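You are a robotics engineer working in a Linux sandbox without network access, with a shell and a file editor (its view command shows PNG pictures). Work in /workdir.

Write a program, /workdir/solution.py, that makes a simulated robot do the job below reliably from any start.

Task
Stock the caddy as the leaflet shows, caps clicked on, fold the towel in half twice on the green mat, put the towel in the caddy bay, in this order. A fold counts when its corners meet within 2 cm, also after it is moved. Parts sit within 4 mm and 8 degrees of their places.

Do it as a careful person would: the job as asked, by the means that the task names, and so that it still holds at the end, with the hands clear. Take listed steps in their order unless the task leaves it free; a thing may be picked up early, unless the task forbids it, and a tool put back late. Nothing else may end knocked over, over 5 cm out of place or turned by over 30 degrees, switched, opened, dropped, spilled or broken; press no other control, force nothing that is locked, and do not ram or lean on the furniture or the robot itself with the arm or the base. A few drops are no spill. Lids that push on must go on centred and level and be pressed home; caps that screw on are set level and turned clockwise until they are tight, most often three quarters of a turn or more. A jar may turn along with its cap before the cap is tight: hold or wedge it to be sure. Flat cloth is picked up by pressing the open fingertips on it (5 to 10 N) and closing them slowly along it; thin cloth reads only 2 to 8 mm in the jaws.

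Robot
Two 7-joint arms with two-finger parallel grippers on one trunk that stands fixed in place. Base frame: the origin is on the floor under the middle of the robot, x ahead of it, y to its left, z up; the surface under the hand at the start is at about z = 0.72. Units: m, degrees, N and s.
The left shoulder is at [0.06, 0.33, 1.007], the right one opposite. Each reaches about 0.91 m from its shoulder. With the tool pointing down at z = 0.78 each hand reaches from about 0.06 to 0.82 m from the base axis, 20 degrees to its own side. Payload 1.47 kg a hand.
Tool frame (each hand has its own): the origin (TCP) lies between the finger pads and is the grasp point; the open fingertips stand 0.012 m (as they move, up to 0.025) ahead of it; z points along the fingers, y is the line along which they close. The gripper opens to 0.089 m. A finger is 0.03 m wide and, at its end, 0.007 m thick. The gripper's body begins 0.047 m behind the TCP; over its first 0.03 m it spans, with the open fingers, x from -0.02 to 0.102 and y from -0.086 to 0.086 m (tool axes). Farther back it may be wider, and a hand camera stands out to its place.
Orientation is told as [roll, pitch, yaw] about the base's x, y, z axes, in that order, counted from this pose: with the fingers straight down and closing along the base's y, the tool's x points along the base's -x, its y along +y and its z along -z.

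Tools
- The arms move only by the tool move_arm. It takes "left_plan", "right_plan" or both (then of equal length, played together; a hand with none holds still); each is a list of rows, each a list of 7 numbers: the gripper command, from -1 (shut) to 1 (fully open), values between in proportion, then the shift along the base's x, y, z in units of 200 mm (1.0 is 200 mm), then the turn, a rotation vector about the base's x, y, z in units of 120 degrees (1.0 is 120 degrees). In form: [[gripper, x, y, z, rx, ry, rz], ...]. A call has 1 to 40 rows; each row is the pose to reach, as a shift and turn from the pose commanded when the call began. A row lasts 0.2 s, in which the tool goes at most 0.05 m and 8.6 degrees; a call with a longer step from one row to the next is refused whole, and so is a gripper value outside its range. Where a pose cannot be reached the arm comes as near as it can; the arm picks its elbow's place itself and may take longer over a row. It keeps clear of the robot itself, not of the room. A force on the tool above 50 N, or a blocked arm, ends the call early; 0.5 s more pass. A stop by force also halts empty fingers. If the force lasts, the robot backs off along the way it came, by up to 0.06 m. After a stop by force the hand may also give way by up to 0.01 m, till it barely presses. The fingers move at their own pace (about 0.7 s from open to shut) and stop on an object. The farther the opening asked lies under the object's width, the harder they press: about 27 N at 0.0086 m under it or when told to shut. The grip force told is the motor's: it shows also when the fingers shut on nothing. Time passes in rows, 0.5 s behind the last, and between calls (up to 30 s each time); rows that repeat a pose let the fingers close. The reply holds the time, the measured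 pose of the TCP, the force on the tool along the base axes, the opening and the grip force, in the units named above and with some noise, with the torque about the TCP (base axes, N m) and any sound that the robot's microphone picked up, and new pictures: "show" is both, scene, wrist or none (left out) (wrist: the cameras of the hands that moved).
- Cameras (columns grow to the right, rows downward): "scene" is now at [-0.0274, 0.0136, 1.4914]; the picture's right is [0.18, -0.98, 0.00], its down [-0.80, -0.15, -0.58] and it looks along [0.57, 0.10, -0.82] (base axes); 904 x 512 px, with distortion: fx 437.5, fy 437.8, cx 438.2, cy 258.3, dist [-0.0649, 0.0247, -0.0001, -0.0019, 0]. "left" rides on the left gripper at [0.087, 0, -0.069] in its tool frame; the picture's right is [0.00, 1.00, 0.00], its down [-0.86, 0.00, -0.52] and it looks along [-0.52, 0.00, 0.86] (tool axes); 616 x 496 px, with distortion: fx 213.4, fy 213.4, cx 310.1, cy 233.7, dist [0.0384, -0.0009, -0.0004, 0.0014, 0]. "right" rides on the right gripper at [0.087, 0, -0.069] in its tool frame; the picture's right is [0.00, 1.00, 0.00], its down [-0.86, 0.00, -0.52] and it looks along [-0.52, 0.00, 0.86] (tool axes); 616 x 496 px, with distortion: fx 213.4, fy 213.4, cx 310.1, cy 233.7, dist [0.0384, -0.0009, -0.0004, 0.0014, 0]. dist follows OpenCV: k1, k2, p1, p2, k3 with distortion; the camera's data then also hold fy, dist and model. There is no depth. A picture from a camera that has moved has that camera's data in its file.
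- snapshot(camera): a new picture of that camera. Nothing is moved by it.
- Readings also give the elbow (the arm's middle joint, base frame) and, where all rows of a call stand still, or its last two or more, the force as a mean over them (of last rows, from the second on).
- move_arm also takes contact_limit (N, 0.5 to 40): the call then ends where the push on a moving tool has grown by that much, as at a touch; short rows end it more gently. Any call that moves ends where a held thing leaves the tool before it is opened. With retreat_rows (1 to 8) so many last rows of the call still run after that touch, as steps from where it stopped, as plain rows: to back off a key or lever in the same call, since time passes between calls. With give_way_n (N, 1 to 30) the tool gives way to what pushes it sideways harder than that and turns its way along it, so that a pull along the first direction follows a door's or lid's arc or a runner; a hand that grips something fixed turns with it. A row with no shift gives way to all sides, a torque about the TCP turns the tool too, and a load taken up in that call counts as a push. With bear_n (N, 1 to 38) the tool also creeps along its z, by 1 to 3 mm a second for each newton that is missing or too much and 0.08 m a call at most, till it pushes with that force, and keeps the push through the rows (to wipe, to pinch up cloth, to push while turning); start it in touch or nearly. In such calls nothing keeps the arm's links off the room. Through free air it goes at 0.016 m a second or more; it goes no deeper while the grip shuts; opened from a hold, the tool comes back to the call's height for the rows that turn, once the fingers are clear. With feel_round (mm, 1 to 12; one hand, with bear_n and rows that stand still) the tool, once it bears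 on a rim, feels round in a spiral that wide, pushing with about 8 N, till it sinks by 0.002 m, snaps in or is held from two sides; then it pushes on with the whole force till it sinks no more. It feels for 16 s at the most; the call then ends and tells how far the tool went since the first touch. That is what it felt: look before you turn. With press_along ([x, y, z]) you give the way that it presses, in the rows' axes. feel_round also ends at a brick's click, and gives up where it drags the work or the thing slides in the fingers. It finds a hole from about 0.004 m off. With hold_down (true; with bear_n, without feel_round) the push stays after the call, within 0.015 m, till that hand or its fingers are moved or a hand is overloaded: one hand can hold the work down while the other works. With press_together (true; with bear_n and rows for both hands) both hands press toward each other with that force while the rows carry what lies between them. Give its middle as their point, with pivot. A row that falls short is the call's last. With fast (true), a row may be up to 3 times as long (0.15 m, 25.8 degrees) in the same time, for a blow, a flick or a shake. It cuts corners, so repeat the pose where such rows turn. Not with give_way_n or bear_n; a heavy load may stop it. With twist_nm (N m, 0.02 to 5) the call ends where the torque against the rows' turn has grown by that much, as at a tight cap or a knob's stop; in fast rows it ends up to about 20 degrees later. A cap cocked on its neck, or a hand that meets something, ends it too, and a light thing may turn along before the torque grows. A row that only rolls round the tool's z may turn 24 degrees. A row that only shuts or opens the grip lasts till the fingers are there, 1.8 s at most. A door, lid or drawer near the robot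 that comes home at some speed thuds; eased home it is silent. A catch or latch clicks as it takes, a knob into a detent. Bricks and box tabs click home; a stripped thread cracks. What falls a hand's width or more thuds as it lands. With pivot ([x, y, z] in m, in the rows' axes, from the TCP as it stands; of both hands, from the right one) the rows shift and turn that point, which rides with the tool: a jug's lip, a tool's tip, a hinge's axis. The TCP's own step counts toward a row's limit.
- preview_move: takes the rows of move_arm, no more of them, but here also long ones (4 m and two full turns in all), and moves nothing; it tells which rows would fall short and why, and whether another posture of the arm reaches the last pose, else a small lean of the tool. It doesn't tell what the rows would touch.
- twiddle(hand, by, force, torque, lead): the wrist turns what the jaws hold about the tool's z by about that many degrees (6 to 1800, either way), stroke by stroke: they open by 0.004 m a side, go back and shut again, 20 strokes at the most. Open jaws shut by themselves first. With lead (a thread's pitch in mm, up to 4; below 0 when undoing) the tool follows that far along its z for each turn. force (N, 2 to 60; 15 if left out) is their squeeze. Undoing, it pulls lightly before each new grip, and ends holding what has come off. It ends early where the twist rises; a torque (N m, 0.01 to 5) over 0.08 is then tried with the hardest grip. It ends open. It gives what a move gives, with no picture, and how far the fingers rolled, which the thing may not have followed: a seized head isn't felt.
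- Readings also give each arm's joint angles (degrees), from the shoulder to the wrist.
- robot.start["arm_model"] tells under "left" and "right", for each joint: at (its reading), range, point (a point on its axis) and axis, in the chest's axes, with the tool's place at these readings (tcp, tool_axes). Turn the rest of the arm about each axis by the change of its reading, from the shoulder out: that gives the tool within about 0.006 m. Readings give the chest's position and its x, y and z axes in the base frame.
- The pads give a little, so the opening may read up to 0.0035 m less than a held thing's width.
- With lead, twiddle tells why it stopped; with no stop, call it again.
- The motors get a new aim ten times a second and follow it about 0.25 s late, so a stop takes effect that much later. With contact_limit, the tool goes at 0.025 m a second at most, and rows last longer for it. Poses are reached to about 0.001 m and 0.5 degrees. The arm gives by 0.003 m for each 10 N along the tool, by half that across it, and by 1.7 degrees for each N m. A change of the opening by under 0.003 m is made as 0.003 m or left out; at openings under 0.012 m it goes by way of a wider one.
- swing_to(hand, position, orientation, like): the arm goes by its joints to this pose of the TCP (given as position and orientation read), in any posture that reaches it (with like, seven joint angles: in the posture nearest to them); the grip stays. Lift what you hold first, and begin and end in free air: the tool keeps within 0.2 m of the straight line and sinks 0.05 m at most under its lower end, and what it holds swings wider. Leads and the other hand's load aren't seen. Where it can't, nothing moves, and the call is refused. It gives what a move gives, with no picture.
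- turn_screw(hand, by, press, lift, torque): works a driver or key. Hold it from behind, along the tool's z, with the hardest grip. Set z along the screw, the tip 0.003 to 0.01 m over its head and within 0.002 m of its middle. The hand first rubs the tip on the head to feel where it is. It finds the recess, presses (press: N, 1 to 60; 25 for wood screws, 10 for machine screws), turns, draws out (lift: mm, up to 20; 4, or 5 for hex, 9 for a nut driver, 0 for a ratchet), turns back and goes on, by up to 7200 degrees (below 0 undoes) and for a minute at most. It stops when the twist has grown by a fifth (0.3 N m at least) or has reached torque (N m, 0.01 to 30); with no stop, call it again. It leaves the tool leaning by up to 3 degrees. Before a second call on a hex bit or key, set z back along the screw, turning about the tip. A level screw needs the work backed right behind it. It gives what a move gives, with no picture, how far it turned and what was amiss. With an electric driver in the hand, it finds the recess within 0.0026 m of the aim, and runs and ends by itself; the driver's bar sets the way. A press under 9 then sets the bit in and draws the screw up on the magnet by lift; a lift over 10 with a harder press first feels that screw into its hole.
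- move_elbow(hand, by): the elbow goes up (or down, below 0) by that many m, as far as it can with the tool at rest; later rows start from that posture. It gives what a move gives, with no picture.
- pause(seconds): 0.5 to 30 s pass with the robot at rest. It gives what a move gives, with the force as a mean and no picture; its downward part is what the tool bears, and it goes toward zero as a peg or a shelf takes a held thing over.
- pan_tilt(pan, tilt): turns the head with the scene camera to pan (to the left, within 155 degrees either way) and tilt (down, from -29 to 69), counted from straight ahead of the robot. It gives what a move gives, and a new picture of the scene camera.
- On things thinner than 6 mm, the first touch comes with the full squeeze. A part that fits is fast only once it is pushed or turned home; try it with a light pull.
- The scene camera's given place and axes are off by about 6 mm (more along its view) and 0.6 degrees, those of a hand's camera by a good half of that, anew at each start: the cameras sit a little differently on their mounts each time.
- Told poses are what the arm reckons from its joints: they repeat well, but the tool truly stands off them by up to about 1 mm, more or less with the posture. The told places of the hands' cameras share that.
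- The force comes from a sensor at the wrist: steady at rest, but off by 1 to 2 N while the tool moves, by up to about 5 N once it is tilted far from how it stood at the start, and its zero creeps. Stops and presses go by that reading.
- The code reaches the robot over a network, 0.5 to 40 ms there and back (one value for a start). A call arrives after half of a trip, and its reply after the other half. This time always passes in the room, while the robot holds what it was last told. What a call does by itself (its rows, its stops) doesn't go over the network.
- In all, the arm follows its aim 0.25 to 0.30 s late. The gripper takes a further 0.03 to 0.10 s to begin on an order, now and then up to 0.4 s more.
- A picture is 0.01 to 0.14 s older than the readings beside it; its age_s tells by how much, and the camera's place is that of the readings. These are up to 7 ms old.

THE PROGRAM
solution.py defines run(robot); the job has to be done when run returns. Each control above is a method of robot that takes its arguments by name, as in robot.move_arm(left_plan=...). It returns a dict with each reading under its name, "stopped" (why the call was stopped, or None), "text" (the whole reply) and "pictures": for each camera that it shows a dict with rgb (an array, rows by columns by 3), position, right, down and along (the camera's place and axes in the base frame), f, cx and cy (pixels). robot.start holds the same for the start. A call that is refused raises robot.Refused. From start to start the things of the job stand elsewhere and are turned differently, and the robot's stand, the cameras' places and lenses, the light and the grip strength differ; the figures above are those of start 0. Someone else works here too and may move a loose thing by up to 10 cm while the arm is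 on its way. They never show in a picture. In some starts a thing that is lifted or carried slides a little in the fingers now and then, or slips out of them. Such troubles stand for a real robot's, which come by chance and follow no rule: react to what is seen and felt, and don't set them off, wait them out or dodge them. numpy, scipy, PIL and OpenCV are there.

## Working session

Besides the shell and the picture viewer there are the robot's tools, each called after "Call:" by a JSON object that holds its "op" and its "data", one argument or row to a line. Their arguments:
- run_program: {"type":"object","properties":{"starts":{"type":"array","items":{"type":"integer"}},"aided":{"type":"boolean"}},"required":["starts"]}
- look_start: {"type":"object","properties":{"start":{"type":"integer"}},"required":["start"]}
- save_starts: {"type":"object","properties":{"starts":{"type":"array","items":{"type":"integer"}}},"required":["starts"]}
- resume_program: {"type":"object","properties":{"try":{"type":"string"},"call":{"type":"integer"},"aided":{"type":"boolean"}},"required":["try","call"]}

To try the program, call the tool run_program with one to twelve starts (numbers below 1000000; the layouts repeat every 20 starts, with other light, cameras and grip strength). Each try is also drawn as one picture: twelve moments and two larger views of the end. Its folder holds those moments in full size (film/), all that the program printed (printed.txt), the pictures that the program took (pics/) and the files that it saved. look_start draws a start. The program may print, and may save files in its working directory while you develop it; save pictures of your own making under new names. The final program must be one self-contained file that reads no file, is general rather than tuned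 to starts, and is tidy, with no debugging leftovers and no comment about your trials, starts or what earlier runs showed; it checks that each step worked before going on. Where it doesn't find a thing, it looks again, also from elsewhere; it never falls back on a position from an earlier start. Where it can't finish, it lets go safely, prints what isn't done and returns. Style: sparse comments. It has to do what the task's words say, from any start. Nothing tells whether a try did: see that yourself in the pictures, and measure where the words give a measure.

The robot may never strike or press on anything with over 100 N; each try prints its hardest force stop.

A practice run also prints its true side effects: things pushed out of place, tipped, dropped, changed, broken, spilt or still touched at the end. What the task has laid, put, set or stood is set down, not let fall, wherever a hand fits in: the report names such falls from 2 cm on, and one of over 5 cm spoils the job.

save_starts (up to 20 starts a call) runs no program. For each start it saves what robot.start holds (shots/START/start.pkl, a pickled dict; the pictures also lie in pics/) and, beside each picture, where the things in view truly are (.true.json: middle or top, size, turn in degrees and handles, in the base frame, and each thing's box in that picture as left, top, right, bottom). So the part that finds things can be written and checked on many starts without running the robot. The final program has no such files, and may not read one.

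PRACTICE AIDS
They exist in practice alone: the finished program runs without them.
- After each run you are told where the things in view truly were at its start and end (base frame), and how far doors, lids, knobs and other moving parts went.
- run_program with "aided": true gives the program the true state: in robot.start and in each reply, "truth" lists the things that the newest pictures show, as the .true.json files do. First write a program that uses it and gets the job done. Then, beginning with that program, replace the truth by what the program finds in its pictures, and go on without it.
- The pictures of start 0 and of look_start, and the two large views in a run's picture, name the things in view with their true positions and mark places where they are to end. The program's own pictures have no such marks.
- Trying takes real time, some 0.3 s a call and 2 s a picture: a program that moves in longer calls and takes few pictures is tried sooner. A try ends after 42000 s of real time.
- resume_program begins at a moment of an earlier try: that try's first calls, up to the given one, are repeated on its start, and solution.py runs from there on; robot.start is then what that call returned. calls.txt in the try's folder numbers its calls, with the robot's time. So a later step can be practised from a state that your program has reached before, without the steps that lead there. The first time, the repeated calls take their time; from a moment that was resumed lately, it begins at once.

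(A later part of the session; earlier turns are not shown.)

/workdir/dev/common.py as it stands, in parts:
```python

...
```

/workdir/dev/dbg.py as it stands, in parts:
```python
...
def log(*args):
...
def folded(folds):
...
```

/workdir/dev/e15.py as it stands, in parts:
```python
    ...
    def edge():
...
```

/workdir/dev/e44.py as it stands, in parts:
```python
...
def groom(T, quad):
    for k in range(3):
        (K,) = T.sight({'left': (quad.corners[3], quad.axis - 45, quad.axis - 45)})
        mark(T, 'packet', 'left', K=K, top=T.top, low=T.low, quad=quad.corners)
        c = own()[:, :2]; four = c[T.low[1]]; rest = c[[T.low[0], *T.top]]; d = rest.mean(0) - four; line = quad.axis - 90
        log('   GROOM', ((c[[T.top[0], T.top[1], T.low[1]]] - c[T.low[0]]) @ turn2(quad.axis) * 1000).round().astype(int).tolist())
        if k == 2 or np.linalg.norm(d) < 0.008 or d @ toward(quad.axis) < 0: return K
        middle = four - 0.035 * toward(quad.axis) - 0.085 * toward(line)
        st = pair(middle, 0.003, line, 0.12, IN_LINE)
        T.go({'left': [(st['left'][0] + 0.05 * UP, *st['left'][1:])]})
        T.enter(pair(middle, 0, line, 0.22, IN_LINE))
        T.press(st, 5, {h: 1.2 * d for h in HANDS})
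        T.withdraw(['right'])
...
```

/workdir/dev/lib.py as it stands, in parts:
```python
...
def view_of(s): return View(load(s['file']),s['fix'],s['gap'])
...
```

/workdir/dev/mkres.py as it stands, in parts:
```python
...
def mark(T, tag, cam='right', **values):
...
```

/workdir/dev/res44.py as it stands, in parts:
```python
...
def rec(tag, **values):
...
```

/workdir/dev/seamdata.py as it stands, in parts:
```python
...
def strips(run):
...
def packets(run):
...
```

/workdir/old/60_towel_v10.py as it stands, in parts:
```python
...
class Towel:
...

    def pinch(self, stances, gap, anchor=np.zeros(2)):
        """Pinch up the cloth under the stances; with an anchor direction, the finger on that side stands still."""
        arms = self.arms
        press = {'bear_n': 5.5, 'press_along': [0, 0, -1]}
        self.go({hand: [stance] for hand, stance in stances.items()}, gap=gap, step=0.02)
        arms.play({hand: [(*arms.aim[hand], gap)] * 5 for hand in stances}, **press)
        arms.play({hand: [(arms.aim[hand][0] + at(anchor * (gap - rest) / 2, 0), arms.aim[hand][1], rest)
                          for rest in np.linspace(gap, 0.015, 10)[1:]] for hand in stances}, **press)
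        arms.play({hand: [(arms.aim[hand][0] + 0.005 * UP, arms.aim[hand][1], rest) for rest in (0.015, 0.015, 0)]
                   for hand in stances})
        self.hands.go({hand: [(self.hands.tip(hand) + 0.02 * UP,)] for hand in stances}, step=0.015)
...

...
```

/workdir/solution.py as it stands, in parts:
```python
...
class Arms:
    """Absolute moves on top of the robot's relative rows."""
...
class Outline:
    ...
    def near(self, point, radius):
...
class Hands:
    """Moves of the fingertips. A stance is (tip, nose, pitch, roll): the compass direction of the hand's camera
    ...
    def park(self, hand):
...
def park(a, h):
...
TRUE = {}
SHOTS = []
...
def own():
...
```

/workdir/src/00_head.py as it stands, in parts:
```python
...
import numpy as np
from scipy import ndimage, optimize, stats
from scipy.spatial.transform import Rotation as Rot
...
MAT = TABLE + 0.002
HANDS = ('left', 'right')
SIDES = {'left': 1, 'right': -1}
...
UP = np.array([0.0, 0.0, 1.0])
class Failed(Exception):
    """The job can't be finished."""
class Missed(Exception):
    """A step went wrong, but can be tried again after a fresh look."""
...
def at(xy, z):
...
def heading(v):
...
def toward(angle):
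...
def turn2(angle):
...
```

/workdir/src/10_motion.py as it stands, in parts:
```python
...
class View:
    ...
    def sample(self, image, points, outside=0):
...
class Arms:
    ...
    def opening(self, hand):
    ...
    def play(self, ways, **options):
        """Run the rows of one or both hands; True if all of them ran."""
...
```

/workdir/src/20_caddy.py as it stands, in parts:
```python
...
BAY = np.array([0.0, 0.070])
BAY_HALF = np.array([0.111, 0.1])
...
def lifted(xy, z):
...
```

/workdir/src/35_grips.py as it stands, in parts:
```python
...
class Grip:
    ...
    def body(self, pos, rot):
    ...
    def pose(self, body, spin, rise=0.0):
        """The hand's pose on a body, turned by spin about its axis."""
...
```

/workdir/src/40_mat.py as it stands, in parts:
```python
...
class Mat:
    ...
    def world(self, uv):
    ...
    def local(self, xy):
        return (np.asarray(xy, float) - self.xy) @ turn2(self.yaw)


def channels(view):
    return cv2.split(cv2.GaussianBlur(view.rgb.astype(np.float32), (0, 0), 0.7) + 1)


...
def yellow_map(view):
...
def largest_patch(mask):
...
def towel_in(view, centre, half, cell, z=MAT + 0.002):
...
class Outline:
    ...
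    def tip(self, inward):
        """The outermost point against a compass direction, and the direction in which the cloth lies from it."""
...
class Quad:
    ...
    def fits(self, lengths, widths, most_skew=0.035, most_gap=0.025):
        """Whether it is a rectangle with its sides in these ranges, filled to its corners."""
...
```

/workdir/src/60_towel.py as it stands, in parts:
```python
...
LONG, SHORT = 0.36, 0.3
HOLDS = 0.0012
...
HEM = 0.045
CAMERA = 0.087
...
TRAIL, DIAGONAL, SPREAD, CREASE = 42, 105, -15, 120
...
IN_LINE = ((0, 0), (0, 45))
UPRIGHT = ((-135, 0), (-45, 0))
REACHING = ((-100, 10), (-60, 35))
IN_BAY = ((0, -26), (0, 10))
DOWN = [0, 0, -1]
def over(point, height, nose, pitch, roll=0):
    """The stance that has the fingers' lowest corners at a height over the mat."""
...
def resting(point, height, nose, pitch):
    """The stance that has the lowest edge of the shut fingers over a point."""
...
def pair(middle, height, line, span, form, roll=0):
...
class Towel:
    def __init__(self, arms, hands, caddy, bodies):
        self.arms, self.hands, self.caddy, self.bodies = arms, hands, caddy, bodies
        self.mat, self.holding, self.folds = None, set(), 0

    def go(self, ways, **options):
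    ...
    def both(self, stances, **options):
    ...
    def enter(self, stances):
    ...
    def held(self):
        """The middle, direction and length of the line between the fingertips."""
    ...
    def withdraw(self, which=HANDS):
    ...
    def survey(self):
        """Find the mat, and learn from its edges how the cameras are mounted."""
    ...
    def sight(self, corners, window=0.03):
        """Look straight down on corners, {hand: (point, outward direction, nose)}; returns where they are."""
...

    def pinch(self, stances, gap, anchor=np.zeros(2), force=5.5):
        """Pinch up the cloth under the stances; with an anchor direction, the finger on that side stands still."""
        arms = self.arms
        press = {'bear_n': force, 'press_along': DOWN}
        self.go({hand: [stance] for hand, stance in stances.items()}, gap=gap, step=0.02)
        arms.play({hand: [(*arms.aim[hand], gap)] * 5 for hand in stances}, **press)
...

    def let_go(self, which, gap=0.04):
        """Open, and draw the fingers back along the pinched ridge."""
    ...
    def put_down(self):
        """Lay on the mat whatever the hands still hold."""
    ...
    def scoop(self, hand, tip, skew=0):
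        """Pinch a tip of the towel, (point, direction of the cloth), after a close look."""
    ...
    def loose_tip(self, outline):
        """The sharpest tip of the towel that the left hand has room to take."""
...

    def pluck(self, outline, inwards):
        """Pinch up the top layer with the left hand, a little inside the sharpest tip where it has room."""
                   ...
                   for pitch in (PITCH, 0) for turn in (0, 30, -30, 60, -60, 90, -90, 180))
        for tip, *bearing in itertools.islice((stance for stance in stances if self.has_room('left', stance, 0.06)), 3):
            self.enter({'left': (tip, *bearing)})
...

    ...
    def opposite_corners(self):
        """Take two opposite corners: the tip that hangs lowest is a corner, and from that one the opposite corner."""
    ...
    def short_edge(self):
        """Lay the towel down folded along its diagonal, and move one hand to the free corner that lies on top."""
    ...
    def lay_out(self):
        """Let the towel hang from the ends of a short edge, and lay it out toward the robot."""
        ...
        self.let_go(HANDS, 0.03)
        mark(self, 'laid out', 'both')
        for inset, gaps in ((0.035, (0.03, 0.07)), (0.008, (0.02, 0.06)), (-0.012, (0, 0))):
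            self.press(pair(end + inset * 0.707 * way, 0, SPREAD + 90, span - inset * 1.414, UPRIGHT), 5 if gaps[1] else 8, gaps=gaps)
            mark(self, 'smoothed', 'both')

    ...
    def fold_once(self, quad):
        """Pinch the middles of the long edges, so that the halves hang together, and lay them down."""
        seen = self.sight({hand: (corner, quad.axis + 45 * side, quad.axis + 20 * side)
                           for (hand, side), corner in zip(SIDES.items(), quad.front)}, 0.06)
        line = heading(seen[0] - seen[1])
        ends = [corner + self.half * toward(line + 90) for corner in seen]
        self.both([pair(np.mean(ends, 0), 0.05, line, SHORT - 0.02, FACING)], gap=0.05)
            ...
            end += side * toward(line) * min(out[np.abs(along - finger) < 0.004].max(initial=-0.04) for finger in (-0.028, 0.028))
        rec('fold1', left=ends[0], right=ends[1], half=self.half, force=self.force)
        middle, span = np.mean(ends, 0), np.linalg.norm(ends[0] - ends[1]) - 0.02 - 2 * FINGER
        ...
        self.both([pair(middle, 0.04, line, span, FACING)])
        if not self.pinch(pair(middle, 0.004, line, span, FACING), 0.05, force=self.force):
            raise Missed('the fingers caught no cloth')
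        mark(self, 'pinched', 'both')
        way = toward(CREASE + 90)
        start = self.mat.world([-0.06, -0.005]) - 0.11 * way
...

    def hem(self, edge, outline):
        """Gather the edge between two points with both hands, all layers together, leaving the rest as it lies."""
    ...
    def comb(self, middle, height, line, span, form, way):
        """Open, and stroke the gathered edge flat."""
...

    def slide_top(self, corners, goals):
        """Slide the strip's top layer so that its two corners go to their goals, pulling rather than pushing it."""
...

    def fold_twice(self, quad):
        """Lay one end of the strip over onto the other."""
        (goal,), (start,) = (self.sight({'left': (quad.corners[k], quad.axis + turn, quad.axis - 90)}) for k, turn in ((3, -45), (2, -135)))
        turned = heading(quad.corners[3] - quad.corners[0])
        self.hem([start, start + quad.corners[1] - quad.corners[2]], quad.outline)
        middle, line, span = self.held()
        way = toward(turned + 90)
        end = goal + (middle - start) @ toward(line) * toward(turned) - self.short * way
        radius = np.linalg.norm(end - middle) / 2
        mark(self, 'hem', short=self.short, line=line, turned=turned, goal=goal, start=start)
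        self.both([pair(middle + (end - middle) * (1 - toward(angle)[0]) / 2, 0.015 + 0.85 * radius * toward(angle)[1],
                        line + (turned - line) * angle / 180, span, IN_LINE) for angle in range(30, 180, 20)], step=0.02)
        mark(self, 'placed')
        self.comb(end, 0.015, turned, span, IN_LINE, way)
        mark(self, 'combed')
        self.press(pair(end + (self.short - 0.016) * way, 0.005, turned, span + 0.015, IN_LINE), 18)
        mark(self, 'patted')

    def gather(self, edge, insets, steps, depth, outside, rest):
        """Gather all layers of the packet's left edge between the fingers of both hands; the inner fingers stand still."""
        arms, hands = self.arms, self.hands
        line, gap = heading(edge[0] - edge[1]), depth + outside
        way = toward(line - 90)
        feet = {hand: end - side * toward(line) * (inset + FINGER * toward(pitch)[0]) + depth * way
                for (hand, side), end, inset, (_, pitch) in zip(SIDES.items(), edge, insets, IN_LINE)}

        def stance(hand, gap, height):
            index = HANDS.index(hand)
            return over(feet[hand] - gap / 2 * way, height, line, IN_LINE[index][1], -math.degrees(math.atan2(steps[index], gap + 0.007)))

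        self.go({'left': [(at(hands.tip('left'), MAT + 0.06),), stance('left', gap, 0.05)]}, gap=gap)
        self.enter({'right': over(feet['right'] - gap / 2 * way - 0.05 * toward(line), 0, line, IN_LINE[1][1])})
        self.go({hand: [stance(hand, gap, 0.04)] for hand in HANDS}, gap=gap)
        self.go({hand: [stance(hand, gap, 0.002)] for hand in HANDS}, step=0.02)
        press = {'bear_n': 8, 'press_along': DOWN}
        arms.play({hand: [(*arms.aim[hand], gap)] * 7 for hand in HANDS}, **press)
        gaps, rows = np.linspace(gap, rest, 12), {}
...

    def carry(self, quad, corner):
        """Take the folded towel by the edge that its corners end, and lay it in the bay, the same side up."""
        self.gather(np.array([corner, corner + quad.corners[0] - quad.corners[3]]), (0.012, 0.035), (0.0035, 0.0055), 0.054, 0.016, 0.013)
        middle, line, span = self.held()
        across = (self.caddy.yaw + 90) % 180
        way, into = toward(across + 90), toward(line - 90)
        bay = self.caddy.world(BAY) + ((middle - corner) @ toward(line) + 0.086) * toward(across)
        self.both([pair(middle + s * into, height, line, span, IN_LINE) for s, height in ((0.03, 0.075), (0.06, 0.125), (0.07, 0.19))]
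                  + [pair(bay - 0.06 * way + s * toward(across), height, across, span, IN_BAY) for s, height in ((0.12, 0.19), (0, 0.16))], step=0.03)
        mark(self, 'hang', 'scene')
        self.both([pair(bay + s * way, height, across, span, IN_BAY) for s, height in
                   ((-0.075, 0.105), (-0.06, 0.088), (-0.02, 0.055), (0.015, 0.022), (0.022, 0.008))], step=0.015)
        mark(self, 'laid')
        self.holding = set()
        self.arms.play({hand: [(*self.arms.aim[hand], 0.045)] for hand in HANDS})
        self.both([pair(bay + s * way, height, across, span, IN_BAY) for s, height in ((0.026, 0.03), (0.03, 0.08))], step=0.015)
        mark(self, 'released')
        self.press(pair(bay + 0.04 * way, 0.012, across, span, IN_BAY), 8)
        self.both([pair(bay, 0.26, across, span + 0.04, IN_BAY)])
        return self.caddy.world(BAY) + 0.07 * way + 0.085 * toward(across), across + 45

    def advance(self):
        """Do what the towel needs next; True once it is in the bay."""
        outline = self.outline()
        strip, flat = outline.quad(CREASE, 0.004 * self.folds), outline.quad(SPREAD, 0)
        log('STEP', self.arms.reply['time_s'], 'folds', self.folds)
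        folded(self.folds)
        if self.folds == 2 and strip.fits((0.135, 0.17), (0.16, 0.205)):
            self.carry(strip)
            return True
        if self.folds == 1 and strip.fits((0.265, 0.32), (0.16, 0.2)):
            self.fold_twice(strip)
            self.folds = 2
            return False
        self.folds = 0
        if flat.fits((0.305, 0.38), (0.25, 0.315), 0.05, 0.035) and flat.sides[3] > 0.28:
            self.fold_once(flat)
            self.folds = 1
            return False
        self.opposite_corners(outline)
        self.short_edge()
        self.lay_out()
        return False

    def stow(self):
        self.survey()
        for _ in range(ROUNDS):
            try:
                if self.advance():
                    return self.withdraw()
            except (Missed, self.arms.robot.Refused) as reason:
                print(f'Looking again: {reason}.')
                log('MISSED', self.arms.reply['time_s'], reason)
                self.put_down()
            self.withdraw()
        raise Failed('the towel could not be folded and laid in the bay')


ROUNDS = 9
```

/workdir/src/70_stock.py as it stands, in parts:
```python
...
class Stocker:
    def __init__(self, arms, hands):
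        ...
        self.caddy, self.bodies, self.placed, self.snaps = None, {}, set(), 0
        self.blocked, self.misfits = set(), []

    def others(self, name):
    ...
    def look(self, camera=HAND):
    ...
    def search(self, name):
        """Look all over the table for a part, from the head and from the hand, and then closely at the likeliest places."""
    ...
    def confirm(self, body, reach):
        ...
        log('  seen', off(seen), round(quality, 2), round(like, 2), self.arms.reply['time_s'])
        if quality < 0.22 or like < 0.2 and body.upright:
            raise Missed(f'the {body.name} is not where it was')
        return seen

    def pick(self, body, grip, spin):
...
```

```bash
cd /workdir; cp src/60_towel.py old/60_towel_v11.py; cp src/70_stock.py old/70_stock_v11.py
python3 - <<'E'
import re
p='/workdir/src/40_mat.py'; s=open(p).read()
s+='''

def top_corner(view, corner, outward, least):
    """The top layer's corner, given the outline's; its edges throw thin shadows, of at least some contrast, on the layers below."""
    grey, yellow = np.log(view.rgb[..., :2].astype(np.float32).mean(2) + 6), yellow_map(view)
    depths, runs, slopes = np.arange(-0.012, 0.046, 0.0005), np.linspace(-0.016, 0.016, 45), np.linspace(-0.3, 0.3, 31)
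    across, top = (depths[:, None] + slopes[:, None, None] * runs)[..., None], corner.copy()
    for turn in (-45, 45):
        grid = lifted(corner - across * toward(outward + turn) - (0.028 + runs[:, None]) * toward(outward - turn), MAT + 0.004)
        shade, inside = view.sample(grey, grid), ndimage.minimum_filter1d(view.sample(yellow, grid) > 0.5, 7, axis=1)
        steps = (np.tanh(10 * (np.roll(shade, -2, 1) - np.roll(shade, 1, 1))) * inside).mean(2)[:, :-2]
        seams = np.argwhere((steps == ndimage.maximum_filter(steps, (2 * len(slopes), 9))) & (steps > least))
        top -= max([0, *(depths[j] - 0.024 * slopes[i] for i, j in seams)]) * toward(outward + turn)
    return top
'''
open(p,'w').write(s)

p='/workdir/src/70_stock.py'; s=open(p).read()
s=s.replace("self.blocked, self.misfits = set(), []","self.blocked, self.misfits, self.doubted = set(), [], {}")
s=s.replace("""        if quality < 0.22 or like < 0.2 and body.upright:
            raise Missed(f'the {body.name} is not where it was')
        return seen
""","""        found_again = np.linalg.norm(self.doubted.get(body.name, 0) - body.foot) < 0.005
        if not found_again and (quality < 0.22 or like < 0.2 and body.upright):
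            self.doubted[body.name] = body.foot
            raise Missed(f'the {body.name} is not where it was')
        return seen if quality >= 0.22 else body
""")
open(p,'w').write(s)

p='/workdir/src/60_towel.py'; s=open(p).read()
def swap(name,new):
    global s
    m=re.search(r'    def '+name+r'\(.*?(?=\n    def |\n    # |\n\n\n|\Z)',s,re.S); assert m,name
    s=s[:m.start()]+new.rstrip('\n')+'\n'+s[m.end():]
swap('sight','''    def sight(self, corners, window=0.03, contrast=0.5):
        """Look straight down on corners, {hand: (point, outward direction, nose)}; returns the outline's and the top layer's."""
        stances = {hand: over(point - CAMERA * toward(nose), 0.05, nose, 0) for hand, (point, _, nose) in corners.items()}
        self.enter(stances)
        self.go({hand: [stance] for hand, stance in stances.items()}, gap=0.03)
        seen = []
        for hand, (point, outward, _) in corners.items():
            view = self.arms.look(hand)
            corner = towel_in(view, point, 0.07, 0.001).corner(outward, window)
            if np.linalg.norm(corner - point) > 0.04:
                raise Missed('the towel is not where it was')
            seen.append((corner, top_corner(view, corner, outward, contrast)))
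            rec('sight', hand=hand, guess=point, seen=seen[-1], outward=outward)
        return np.swapaxes(seen, 0, 1)
''')
s=s.replace("""((0.035, (0.03, 0.07)), (0.008, (0.02, 0.06)), (-0.012, (0, 0))):
            self.press(pair(end + inset * 0.707 * way, 0, SPREAD + 90, span - inset * 1.414, UPRIGHT), 5 if gaps[1] else 8, gaps=gaps)
            mark(self, 'smoothed', 'both')""","""((0.035, (0.03, 0.07)), (0.008, (0.02, 0.06))):
            self.press(pair(end + inset * 0.707 * way, 0, SPREAD + 90, span - inset * 1.414, UPRIGHT), 5, gaps=gaps)""")
s=s.replace("        mark(self, 'laid out', 'both')\n","")
s=s.replace("""        seen = self.sight({hand: (corner, quad.axis + 45 * side, quad.axis + 20 * side)
                           for""","""        seen, _ = self.sight({hand: (corner, quad.axis + 45 * side, quad.axis + 20 * side)
                              for""")
s=s.replace("corner + self.half * toward(line + 90)","corner + (LONG / 2 - 0.0025) * toward(line + 90)")
s=s.replace(", half=self.half, force=self.force)",", quad=quad.corners)").replace("0.05, force=self.force)","0.05)").replace("        mark(self, 'pinched', 'both')\n","")
s=s.replace("anchor=np.zeros(2), force=5.5):","anchor=np.zeros(2)):").replace("press = {'bear_n': force, 'press_along': DOWN}\n        self.go","press = {'bear_n': 6, 'press_along': DOWN}\n        self.go")
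s=re.sub(r"        rec\('bear'.*\n","",s)
swap('slide_top','''    def even_up(self, quad):
        """Slide the strip's top layer until the lower one just shows beside it at both corners."""
        axis, outward = toward(quad.axis), toward(quad.axis - 90)
        unseen = np.full(2, -0.003)
        for _ in range(5):
            corners, tops = self.sight({hand: (corner, quad.axis - 90 + 45 * side, quad.axis - 90)
                                        for (hand, side), corner in zip(SIDES.items(), quad.corners[[3, 2]])}, 0.045, 0.38)
            shows = (corners - tops) @ outward > 0.001
            shorts, aside = np.where(shows, (corners - tops) @ outward, unseen), (corners - tops).sum(0) @ axis
            rec('even', shorts=shorts, aside=aside, axis=quad.axis)
            if shorts.min() > 0 and shorts.max() < 0.009 and abs(aside) < 0.008:
                return
            self.slide_top(tops, tops + np.outer(shorts - 0.004, outward) + aside * axis)
            unseen = np.where(shows | (unseen > 0), 0.002, -0.011)
        raise Missed('the corners of the first fold did not meet')

    def slide_top(self, corners, goals):
        """Slide the strip's top layer so that its two corners go to their goals, pulling rather than pushing it."""
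        line = heading(corners[0] - corners[1])
        turn, outward = turn2(heading(goals[0] - goals[1]) - line), toward(line - 90)
        spots = [corner - 0.03 * side * toward(line) - (0.035 if (goal - corner) @ outward > -0.005 else 0.11) * outward
                 for corner, goal, side in zip(corners, goals, SIDES.values())]
        self.press({hand: resting(spot, 0, line + nose, pitch) for hand, spot, (nose, pitch) in zip(HANDS, spots, REACHING)}, 5,
                   {hand: goals.mean(0) + turn @ (spot - corners.mean(0)) - spot for hand, spot in zip(HANDS, spots)})
''')
swap('fold_twice','''    def fold_twice(self, quad):
        """Lay one end of the strip over onto the other."""
        self.withdraw(['right'])
        goal, start = (self.sight({'left': (quad.corners[k], quad.axis + turn, quad.axis - 90)})[0, 0] for k, turn in ((3, -45), (2, -135)))
        turned = heading(quad.corners[3] - quad.corners[0])
        self.hem([start, start + quad.corners[1] - quad.corners[2]], quad.outline)
        middle, line, span = self.held()
        way = toward(turned + 90)
        end = goal + (middle - start) @ toward(line) * toward(turned) - (HEM + 0.003) * way
        radius = np.linalg.norm(end - middle) / 2
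        mark(self, 'hem', line=line, turned=turned, goal=goal, start=start)
        self.both([pair(middle + (end - middle) * (1 - toward(angle)[0]) / 2, 0.015 + 0.85 * radius * toward(angle)[1],
                        line + (turned - line) * angle / 180, span, IN_LINE) for angle in range(30, 180, 20)], step=0.02)
        self.comb(end, 0.015, turned, span, IN_LINE, way)
        self.press(pair(end + (HEM - 0.012) * way, 0.005, turned, span + 0.015, IN_LINE), 18)
        self.step_aside(-way)
        self.lowest = goal

    def step_aside(self, way):
        """Take the right hand out from under the left arm."""
        self.go({'right': [(self.hands.tip('right') + at(0.17 * way, 0.02),)]})
        self.withdraw(['right'])

    def square_up(self, quad):
        """Slide the top layer's corner over the lowest one; returns the outline's corner, or None if they don't meet."""
        axis = toward(quad.axis)
        for turn in range(3):
            (corner,), (top,) = self.sight({'left': (quad.corners[3], quad.axis - 45, quad.axis - 45)})
            lowest = self.lowest if np.linalg.norm(self.lowest - corner) < 0.04 else corner
            shift = lowest - 0.004 * axis - top
            rec('square', corner=corner, top=top, lowest=lowest, axis=quad.axis)
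            if np.linalg.norm(shift) < 0.007 or turn == 2:
                return corner if max(spatial.distance.pdist([corner, top, lowest])) < 0.02 else None
            spot = top - (0.035 if shift @ axis > -0.005 else 0.08) * axis - 0.045 * toward(quad.axis - 90)
            self.press({'left': over(spot, 0.003, quad.axis - 90, 0)}, 5, {'left': 1.1 * shift})
''')
swap('gather','''    def gather(self, edge):
        """Gather all layers of the packet's left edge between the fingers of both hands; the inner fingers stand still."""
        arms, hands = self.arms, self.hands
        line, length = heading(edge[0] - edge[1]), np.linalg.norm(edge[0] - edge[1])
        way, wide, narrow = toward(line - 90), 0.07, 0.013
        insets = np.clip(length - 0.12, 0.04, 0.055), 0.04
        feet = {hand: end - side * inset * toward(line) + 0.054 * way for (hand, side), end, inset in zip(SIDES.items(), edge, insets)}

        def stance(hand, gap, height, aside=0.0):
            # The outer finger is held lower than the inner one by the packet's thickness.
            roll = -math.degrees(math.atan2(0.0053, gap + 0.007))
            return over(feet[hand] + (aside - gap / 2) * way, height, line, IN_LINE[HANDS.index(hand)][1], roll)

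        self.go({'left': [(at(hands.tip('left'), MAT + 0.06),), stance('left', wide, 0.05)]}, gap=wide)
        self.enter({'right': stance('right', wide, 0, 0.17)})
        self.go({'right': [stance('right', wide, 0.06, 0.17), stance('right', wide, 0.05)]}, gap=wide)
        self.go({hand: [stance(hand, wide, 0.002)] for hand in HANDS}, step=0.02)
        press = {'bear_n': 8, 'press_along': DOWN}
        arms.play({hand: [(*arms.aim[hand], wide)] * 7 for hand in HANDS}, **press)
        gaps, rows = np.linspace(wide, narrow, 12), {}
        for hand in HANDS:
            (pos, rot), poses = arms.aim[hand], [hands.pose(hand, *stance(hand, gap, 0)) for gap in (*gaps, narrow)]
            rows[hand] = [(pos + pose[0] - poses[0][0], pose[1] * poses[0][1].inv() * rot, gap) for pose, gap in zip(poses[1:], gaps)]
        arms.play(rows, **press)
        arms.play({hand: [(arms.aim[hand][0] + 0.005 * UP, arms.aim[hand][1], gap) for gap in (narrow, narrow, 0)] for hand in HANDS})
        mark(self, 'gathered', 'both', line=line, length=length)
        # A wide reading means that a layer lies crosswise and keeps the pads off the others.
        if not all(HOLDS < arms.opening(hand) < most for hand, most in zip(HANDS, (0.0086, 0.012))):
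            arms.play({hand: [(pos + 0.005 * UP, rot, gap) for pos, rot, gap in rows[hand][::-1]] for hand in HANDS})
            self.go({hand: [stance(hand, wide, 0.05)] for hand in HANDS})
            self.press({hand: over(feet[hand] - 0.03 * way, 0.004, line, pitch) for hand, (_, pitch) in zip(HANDS, IN_LINE)}, 10)
            self.step_aside(way)
            raise Missed('the fingers did not get all layers')
        hands.go({hand: [(hands.tip(hand) + 0.02 * UP,)] for hand in HANDS}, step=0.015)
        self.holding = set(HANDS)

    def hang(self):
        """How far below the fingers the towel seems to hang."""
        view, (middle, line, _) = self.arms.look('scene'), self.held()
        along, drop = np.meshgrid(np.arange(-0.12, 0.12, 0.002), np.arange(0.02, 0.24, 0.002))
        sheet = lifted(middle + along[..., None] * toward(line), self.hands.tip('left')[2] - drop)
        return (drop * largest_patch(view.sample(yellow_map(view), sheet) > 0.5)).max()
''')
swap('carry','''    def carry(self, quad, corner):
        """Take the folded towel by the edge that its corners end, and lay it in the bay; False if a layer falls away."""
        self.gather(np.array([corner, corner + quad.corners[0] - quad.corners[3]]))
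        middle, line, span = self.held()
        across = (self.caddy.yaw + 90) % 180
        way, into = toward(across + 90), toward(line - 90)
        bay = self.caddy.world(BAY) + ((middle - corner) @ toward(line) + 0.086) * toward(across)
        self.both([pair(middle + s * into, height, line, span, IN_LINE) for s, height in ((0.03, 0.075), (0.06, 0.125), (0.07, 0.19))]
                  + [pair(bay - 0.06 * way + s * toward(across), height, across, span, IN_BAY) for s, height in ((0.12, 0.19), (0, 0.16))], step=0.03)
        drop = self.hang()
        mark(self, 'hang', None, drop=drop)
        if drop > 0.145:
            self.let_go(['right'])
            self.withdraw(['right'])
            return False
        self.both([pair(bay + s * way, height, across, span, IN_BAY) for s, height in
                   ((-0.075, 0.105), (-0.06, 0.088), (-0.02, 0.055), (0.015, 0.022), (0.022, 0.008))], step=0.015)
        self.holding = set()
        self.arms.play({hand: [(*self.arms.aim[hand], 0.045)] for hand in HANDS})
        self.both([pair(bay + s * way, height, across, span, IN_BAY) for s, height in ((0.026, 0.03), (0.03, 0.08))], step=0.015)
        mark(self, 'released', 'left')
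        self.press(pair(bay + 0.04 * way, 0.012, across, span, IN_BAY), 8)
        self.both([pair(bay, 0.26, across, span + 0.04, IN_BAY)])
        return True

    def lies_in_bay(self, outline):
        """Whether the towel lies within the bay as a rectangle, with the top layer's corner at the outline's."""
        quad = outline.quad((self.caddy.yaw + 90) % 180 + 90, 0.011)
        if not quad.fits((0.1, 0.18), (0.15, 0.205)) or (np.abs(self.caddy.local(quad.corners) - BAY) > BAY_HALF + 0.012).any():
            return False
        (corner,), (top,) = self.sight({'left': (quad.corners[3], quad.axis - 45, quad.axis - 90)})
        rec('bay', corner=corner, top=top, axis=quad.axis)
        return np.linalg.norm(corner - top) < 0.02
''')
swap('advance','''    def advance(self):
        """Do what the towel needs next; True once it lies folded in the bay."""
        outline = self.outline()
        strip, flat = outline.quad(CREASE, 0.004 * self.folds), outline.quad(SPREAD, 0)
        log('STEP', self.arms.reply['time_s'], 'folds', self.folds)
        folded(self.folds)
        rec('step', folds=self.folds, strip=strip.corners, flat=flat.corners)
        if self.folds == 2 and self.lies_in_bay(outline):
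            return True
        if self.folds == 2 and self.mat.holds(strip.corners) and strip.fits((0.12, 0.19), (0.15, 0.22), 0.06, 0.04):
            corner = self.square_up(strip)
            if corner is not None and self.carry(strip, corner):
                return False
        elif self.folds == 1 and strip.fits((0.25, 0.33), (0.14, 0.215), 0.05, 0.04) and self.even_up(strip):
            self.fold_twice(strip)
            self.folds = 2
            return False
        elif flat.fits((0.305, 0.38), (0.25, 0.315), 0.05, 0.04) and flat.sides[3] > 0.27:
            self.fold_once(flat)
            self.folds = 1
            return False
        if not self.holding:
            self.withdraw(['right'])
            if self.folds:
                self.pluck(outline, [CREASE - 225])
            else:
                self.scoop('left', self.loose_tip(outline))
        self.folds = 0
        self.opposite_corners()
        self.short_edge()
        self.lay_out()
        return False
''')
s=s.replace("""abs(aside) < 0.008:
                return
""","""abs(aside) < 0.008:
                return True
""").replace("        raise Missed('the corners of the first fold did not meet')\n","        return False\n")
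s=s.replace("just shows beside it at both corners.","just shows beside it at both corners; False if it won't.")
swap('stow','''    def stow(self):
        self.survey()
        for _ in range(40):
            try:
                if self.advance():
                    return self.withdraw()
            except (Missed, self.arms.robot.Refused) as reason:
                print(f'Looking again: {reason}.')
                log('MISSED', self.arms.reply['time_s'], reason)
                self.put_down()
            self.withdraw()
        raise Failed('the towel could not be folded and laid in the bay')
''')
s=s.replace("\n\nROUNDS = 9\n","")
s=s.replace("self.mat, self.holding, self.folds = None, set(), 0","self.mat, self.holding, self.folds, self.lowest = None, set(), 0, None")
open(p,'w').write(s)
p='/workdir/src/40_mat.py'; s=open(p).read()
s=s.replace('''        return (np.asarray(xy, float) - self.xy) @ turn2(self.yaw)

''','''        return (np.asarray(xy, float) - self.xy) @ turn2(self.yaw)

    def holds(self, points):
        return (np.abs(self.local(np.mean(points, 0))) < self.half - 0.03).all()

''',1)
open(p,'w').write(s)
p='/workdir/src/00_head.py'; s=open(p).read()
s=s.replace("optimize, stats","optimize, spatial, stats"); open(p,'w').write(s)
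E
cd dev; cat > t54.py <<'E'
exec(open('/workdir/dev/seamdata.py').read())
for x in strips('044'):
    if x['tag']!='strip': continue
    v=view_of(x['s']); o=x['axis']-90; ow=o+45*x['side']
    c=towel_in(v,x['guess'],.07,.001).corner(ow,.045); A=turn2(o)
    f=lambda p:((c-p[:2])@A*1000).round().astype(int).tolist()
    print(x['name'],'top',f(x['top']),'low',f(x['low']),[f(top_corner(v,c,ow,k)) for k in (.3,.38,.5)])
for x in packets('044'):
    if 'bay' in x['name']: continue
    v=view_of(x['s']); c=x['K']; A=turn2(x['outward']-45)
    print(x['name'],f(x['c'][3]),[f(top_corner(v,c,x['outward'],k)) for k in (.38,.45,.5,.6)])
E
python3 t54.py
```

```text
260 520l top [2, 0] low [7, 1] [[0, 2], [0, 0], [0, 0]]
260 520r top [4, -2] low [3, -3] [[5, -2], [5, -2], [0, -2]]
261 536l top [-1, 9] low [1, 0] [[0, 10], [0, 10], [0, 10]]
261 536r top [36, -1] low [4, -14] [[32, 0], [32, 0], [32, 0]]
261 547l top [0, 2] low [3, 0] [[0, 3], [0, 3], [0, 0]]
261 547r top [9, -3] low [5, -6] [[6, 0], [6, 0], [0, 0]]
262 766l top [2, 1] low [5, 6] [[0, 0], [0, 0], [0, 0]]
262 766r top [1, -4] low [7, 0] [[0, -4], [0, -4], [0, -4]]
263 554l top [1, 10] low [9, -1] [[0, 9], [0, 9], [0, 9]]
263 554r top [26, 0] low [1, -7] [[22, 0], [22, 0], [22, 0]]
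263 565l top [3, 1] low [4, -1] [[0, 3], [0, 3], [0, 3]]
263 565r top [1, -1] low [5, -1] [[0, -1], [0, -1], [0, 0]]
264 539l top [3, 4] low [4, 7] [[0, 0], [0, 0], [0, 0]]
264 539r top [6, -2] low [33, -3] [[0, -2], [0, -2], [0, -2]]
264 550l top [2, 4] low [3, 6] [[0, 0], [0, 0], [0, 0]]
264 550r top [27, 0] low [3, 0] [[24, -2], [24, -2], [24, 0]]
264 560l top [2, 3] low [3, 5] [[0, 0], [0, 0], [0, 0]]
264 560r top [5, 0] low [1, -1] [[3, -1], [3, -1], [3, -1]]
265 669l top [2, 6] low [9, -1] [[0, 4], [0, 4], [0, 4]]
265 669r top [1, -3] low [4, -4] [[0, -13], [0, -2], [0, -2]]
265 679l top [2, 5] low [4, -1] [[8, 3], [8, 3], [8, 0]]
265 679r top [2, -4] low [2, -2] [[2, -19], [2, -5], [2, -5]]
266 544l top [10, 0] low [2, 8] [[8, 0], [8, 0], [8, 0]]
266 544r top [6, -8] low [9, -1] [[0, -9], [0, -9], [0, -9]]
266 555l top [4, 0] low [1, 4] [[6, 0], [6, 0], [0, 0]]
266 555r top [7, -4] low [5, -1] [[0, -3], [0, -3], [0, -3]]
268 543l top [3, 1] low [3, 2] [[0, 0], [0, 0], [0, 0]]
268 543r top [1, -1] low [4, -2] [[0, 0], [0, 0], [0, 0]]
271 554l top [12, 2] low [2, 8] [[11, 0], [11, 0], [11, 0]]
271 554r top [0, -11] low [1, -1] [[3, -8], [0, -8], [0, -8]]
271 564l top [4, 1] low [1, 2] [[0, 0], [0, 0], [0, 0]]
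271 564r top [2, -7] low [2, 1] [[4, -2], [4, -2], [4, -2]]
271 574l top [1, 4] low [2, 1] [[0, 3], [0, 3], [0, 3]]
271 574r top [2, -7] low [2, 0] [[4, -2], [4, -2], [4, -2]]
273 549l top [3, 0] low [5, 12] [[0, 1], [0, 0], [0, 0]]
273 549r top [1, -9] low [15, -1] [[0, -8], [0, -8], [0, -8]]
273 560l top [2, 0] low [5, 3] [[0, 2], [0, 0], [0, 0]]
273 560r top [1, -3] low [6, 0] [[0, -3], [0, -3], [0, -3]]
277 519l top [2, 0] low [4, 2] [[0, 0], [0, 0], [0, 0]]
277 519r top [2, -5] low [5, -2] [[0, -6], [0, -6], [0, -6]]
260 591 packet [3, 10] [[4, 14], [4, 14], [4, 14], [4, 14]]
261 615 packet [0, 28] [[8, 30], [0, 30], [0, 30], [0, 30]]
261 637 packet [6, 13] [[3, 15], [3, 15], [3, 15], [3, 15]]
262 836 packet [6, 7] [[5, 6], [5, 6], [5, 6], [0, 6]]
263 637 packet [3, 14] [[2, 27], [2, 16], [2, 16], [2, 16]]
263 659 packet [2, 8] [[3, 19], [3, 19], [3, 9], [3, 9]]
264 625 packet [0, 14] [[0, 12], [0, 12], [0, 12], [0, 12]]
264 645 packet [4, 3] [[7, 0], [7, 0], [0, 0], [0, 0]]
265 750 packet [4, 12] [[0, 12], [0, 12], [0, 12], [0, 12]]
265 769 packet [3, 5] [[1, 4], [1, 4], [1, 4], [0, 4]]
266 624 packet [107, 154] [[11, 0], [11, 0], [11, 0], [11, 0]]
266 654 packet [8, 14] [[9, 13], [9, 13], [9, 13], [9, 0]]
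268 618 packet [2, 15] [[3, 19], [3, 19], [3, 19], [3, 19]]
268 637 packet [3, 5] [[6, 19], [6, 8], [6, 8], [6, 8]]
271 642 packet [0, 12] [[6, 10], [6, 10], [6, 10], [6, 10]]
273 624 packet [8, 15] [[8, 18], [8, 18], [8, 18], [8, 18]]
273 645 packet [4, 11] [[3, 22], [3, 12], [3, 12], [3, 12]]
277 588 packet [10, 1] [[9, 10], [9, 10], [9, 0], [9, 0]]
```

```bash
cd /workdir; python3 - <<'E'
p='/workdir/src/60_towel.py'; s=open(p).read()
s=s.replace("self.pluck(outline, [CREASE - 225])","self.pluck(outline, CREASE - 225 if self.mat.holds(strip.corners) else -45)")
a=s.index('    def pluck'); b=s.index('        for tip, *bearing in itertools.islice')
s=s[:a]+'''    def pluck(self, outline, inward):
        """Pinch up the top layer with the left hand, a little inside the tip against a compass direction."""
        point, inward = outline.tip(inward)
        patches = (outline.near(point + inset * toward(inward), 0.025) for inset in (0.07, 0.1, 0.04))
        stances = (over(patch.mean(0), 0.008, inward + turn, pitch) for patch in patches if len(patch)
                   for pitch in (PITCH, 0) for turn in (0, 30, -30, 60, -60, 90, -90, 180))
'''+s[b:]
open(p,'w').write(s)
E
cat > dev/ev.py <<'E'

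EVENTS = []
def rec(tag, **values):
    EVENTS.append(dict(tag=tag, t=TRUE.get('now'), c=own(), towel=TRUE.get('towel'), shot=len(SHOTS) - 1, **values))
    pickle.dump(EVENTS, open('events.pkl', 'wb'))
    c = own()
    if c is None: return
    mm = lambda v: (1000 * np.array(v)).round().astype(int).tolist()
    if tag == 'fold1':
        q = values['quad']; TRUE['top'], TRUE['low'] = ([int(np.linalg.norm(c[:, :2] - p, axis=1).argmin()) for p in q[k]] for k in ([0, 3], [1, 2]))
    if tag == 'even':
        log('   EVEN', TRUE['now'], 'seen', mm(values['shorts']), mm(values['aside']), 'true', mm((c[TRUE['low']] - c[TRUE['top']])[:, :2] @ turn2(values['axis'] - 90)), 'z', mm(c[TRUE['top'] + TRUE['low'], 2] - MAT))
    if tag in ('square', 'bay'):
        p = c[[TRUE['low'][0], *TRUE['top'], TRUE['low'][1]]]; A = turn2(values['axis']); f = lambda q: mm((q - p[0, :2]) @ A)
        log('  ', tag.upper(), TRUE['now'], 'plies', f(p[1:, :2]), 'z', mm(p[:, 2] - MAT), 'max', mm(spatial.distance.pdist(p).max()), 'seen top', f(values['top']), 'corner', f(values['corner']), 'lowest', f(values['lowest']) if 'lowest' in values else '')
def mark(T, tag, cam='right', **values):
    a = T.arms
    for one in (HANDS if cam == 'both' else [cam] if cam else []): a.look(one)
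    rec(tag, o=[a.opening(h) for h in HANDS], tips=[T.hands.tip(h) for h in HANDS], **values)
    c = own()
    if c is None: return
    p = c[[TRUE['low'][0], *TRUE['top'], TRUE['low'][1]]]
    log('  ', tag, a.reply['time_s'], np.sort(1000 * spatial.distance.pdist(c)).round().astype(int).tolist(), 'z', (1000 * (p[:, 2] - MAT)).round().astype(int).tolist(), [a.opening(h) for h in HANDS], {k: round(float(v), 3) for k, v in values.items() if k in ('drop', 'length')})
E
cat > dev/e49.py <<'E'

def run(robot):
    a = Arms(robot); H = Hands(a)
    for h in HANDS: H.park(h)
    T = Towel(a, H, None, [])
    for mat in ((.56,.35),(.66,.3),(.56,.25),(.61,.3),(.66,.15)):
        Q = np.array(mat) + [-.2, .08]; line = 30; way = toward(line - 90); wide = .07
        log('MAT', mat)
        def stance(hand, gap, height, aside=0.0, span=.08):
            foot = Q + (0.04 + (hand == 'left') * span) * toward(line) + .054 * way
            return over(foot + (aside - gap / 2) * way, height, line, IN_LINE[HANDS.index(hand)][1], -math.degrees(math.atan2(0.0053, gap + 0.007)))
        try:
            T.enter({'left': stance('left', wide, .05)})
            T.go({'left': [stance('left', wide, 0.05)]}, gap=wide)
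            T.enter({'right': stance('right', wide, 0, 0.17)})
            T.go({'right': [stance('right', wide, 0.06, 0.17), stance('right', wide, 0.05)]}, gap=wide)
            for span in (.08, .07, .06):
                T.go({h: [stance(h, wide, 0.03, span=span)] for h in HANDS})
                T.go({h: [stance(h, .013, 0.03, span=span)] for h in HANDS}, gap=.013)
                log('  span', span, a.reply['time_s'], np.round(T.held()[2], 4), a.reply['left_elbow'], a.reply['right_elbow'])
            T.go({h: [stance(h, .013, 0.03)] for h in HANDS})
            middle, l, span = T.held()
            T.both([pair(middle + s * way, height, l, span, IN_LINE) for s, height in ((0.03, 0.075), (0.06, 0.125), (0.07, 0.19))], step=0.03)
            log('  lifted', np.round(T.held()[2], 4))
            T.both([pair(middle, .04, l, span, IN_LINE)])
            T.step_aside(way)
        except Missed as e: log('MISSED', e)
        T.withdraw()
E
dev/mks.sh dev/ev.py dev/e49.py; cat dev/mks.sh; python3 -c "import ast;ast.parse(open('solution.py').read())"; grep -c 'def rec' solution.py
```

```text
2192 solution.py
#!/bin/bash
cd /workdir; cat src/[0-8]*.py dev/dbg.py dev/common.py "$@" > solution.py; python3 -c "import ast;ast.parse(open('solution.py').read())"; python3 -m pyflakes solution.py 2>/dev/null | grep undefined; wc -l solution.py
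1
```

Call:
{"op": "run_program", "data": {
  "starts": [17],
  "aided": true
}}

```text
start 17: the program ran to its end; ended at 178 s after 92 calls; force stops 0; side effects: none; picture: runs/049_start17/film.png
truly, at the start (base frame, m): cleaning caddy middle [0.645, -0.307, 0.738], turned -89.0 degrees; air duster can middle [0.463, -0.149, 0.8], turned -7.0 degrees; wipes pot middle [0.468, -0.441, 0.761], turned -11.0 degrees; blue spray bottle middle [0.362, -0.391, 0.772], turned -86.0 degrees; green spray bottle middle [0.481, -0.323, 0.772], turned 175.0 degrees; swab tube middle [0.335, -0.276, 0.759], turned -61.0 degrees; keyboard brush middle [0.399, -0.442, 0.76], turned 94.0 degrees; label remover bottle middle [0.469, -0.215, 0.757], turned 117.0 degrees; blue spray cap middle [0.431, -0.516, 0.733], turned 69.0 degrees; green spray cap middle [0.359, -0.176, 0.733], turned -107.0 degrees; red spray cap middle [0.407, -0.326, 0.733], turned -163.0 degrees; teal pot lid middle [0.335, -0.48, 0.728], turned -79.0 degrees; towel middle [0.571, 0.037, 0.741], its own corners [[0.601, 0.079, 0.723], [0.619, -0.039, 0.736], [0.638, -0.053, 0.723], [0.43, 0.056, 0.723]], 30% lying open; green mat top [0.56, 0.1, 0.722], turned -90.0 degrees; caddy bay top [0.644, -0.237, 0.725], turned -89.0 degrees
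truly, at the end (base frame, m): cleaning caddy middle [0.645, -0.307, 0.738], turned -89.0 degrees; air duster can middle [0.463, -0.149, 0.8], turned -7.0 degrees; wipes pot middle [0.468, -0.441, 0.761], turned -11.0 degrees; blue spray bottle middle [0.362, -0.391, 0.772], turned -86.0 degrees; green spray bottle middle [0.481, -0.323, 0.772], turned 175.0 degrees; swab tube middle [0.335, -0.276, 0.759], turned -61.0 degrees; keyboard brush middle [0.399, -0.442, 0.76], turned 94.0 degrees; label remover bottle middle [0.469, -0.215, 0.757], turned 117.0 degrees; blue spray cap middle [0.431, -0.516, 0.733], turned 69.0 degrees; green spray cap middle [0.359, -0.176, 0.733], turned -107.0 degrees; red spray cap middle [0.407, -0.326, 0.733], turned -163.0 degrees; teal pot lid middle [0.335, -0.48, 0.728], turned -79.0 degrees; towel middle [0.571, 0.037, 0.741], its own corners [[0.601, 0.079, 0.723], [0.619, -0.039, 0.737], [0.638, -0.053, 0.723], [0.43, 0.056, 0.723]], 30% lying open; green mat top [0.56, 0.1, 0.722], turned -90.0 degrees; caddy bay top [0.644, -0.237, 0.725], turned -89.0 degrees
```

```bash
cd /workdir; cut -c1-330 runs/049_start17/log.txt
```

```text
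MAT (0.56, 0.35)
  span 0.08 21.5 0.08 [0.1719, 0.381, 1.2778] [0.143, -0.047, 1.0489]
  span 0.07 23.6 0.07 [0.1672, 0.377, 1.2809] [0.1431, -0.047, 1.0489]
  span 0.06 25.6 0.06 [0.1611, 0.373, 1.284] [0.1421, -0.0471, 1.0499]
  lifted 0.08
MAT (0.66, 0.3)
  span 0.08 57.4 0.08 [0.2268, 0.3809, 1.248] [0.176, -0.0588, 1.05]
  span 0.07 60.2 0.07 [0.2219, 0.3782, 1.252] [0.1749, -0.0589, 1.0508]
  span 0.06 63.0 0.06 [0.217, 0.3761, 1.256] [0.174, -0.059, 1.0501]
  lifted 0.08
MAT (0.56, 0.25)
  span 0.08 92.0 0.08 [0.165, 0.3471, 1.2849] [0.149, -0.0848, 1.151]
  span 0.07 94.1 0.07 [0.1589, 0.3442, 1.287] [0.149, -0.0849, 1.151]
  span 0.06 96.0 0.06 [0.1529, 0.3419, 1.2901] [0.149, -0.0847, 1.1511]
  lifted 0.08
MAT (0.61, 0.3)
  span 0.08 126.5 0.08 [0.198, 0.3738, 1.2669] [0.1592, -0.0599, 1.0831]
  span 0.07 128.6 0.07 [0.192, 0.3698, 1.2711] [0.158, -0.0599, 1.085]
  span 0.06 130.5 0.06 [0.1869, 0.3678, 1.274] [0.1579, -0.06, 1.0828]
  lifted 0.08
MAT (0.66, 0.15)
  span 0.08 159.9 0.08 [0.2279, 0.3312, 1.2521] [0.1111, -0.075, 1.152]
  span 0.07 162.0 0.07 [0.224, 0.3289, 1.2549] [0.1109, -0.0748, 1.1531]
  span 0.06 164.1 0.06 [0.2189, 0.3269, 1.259] [0.1101, -0.0742, 1.151]
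  lifted 0.08
```

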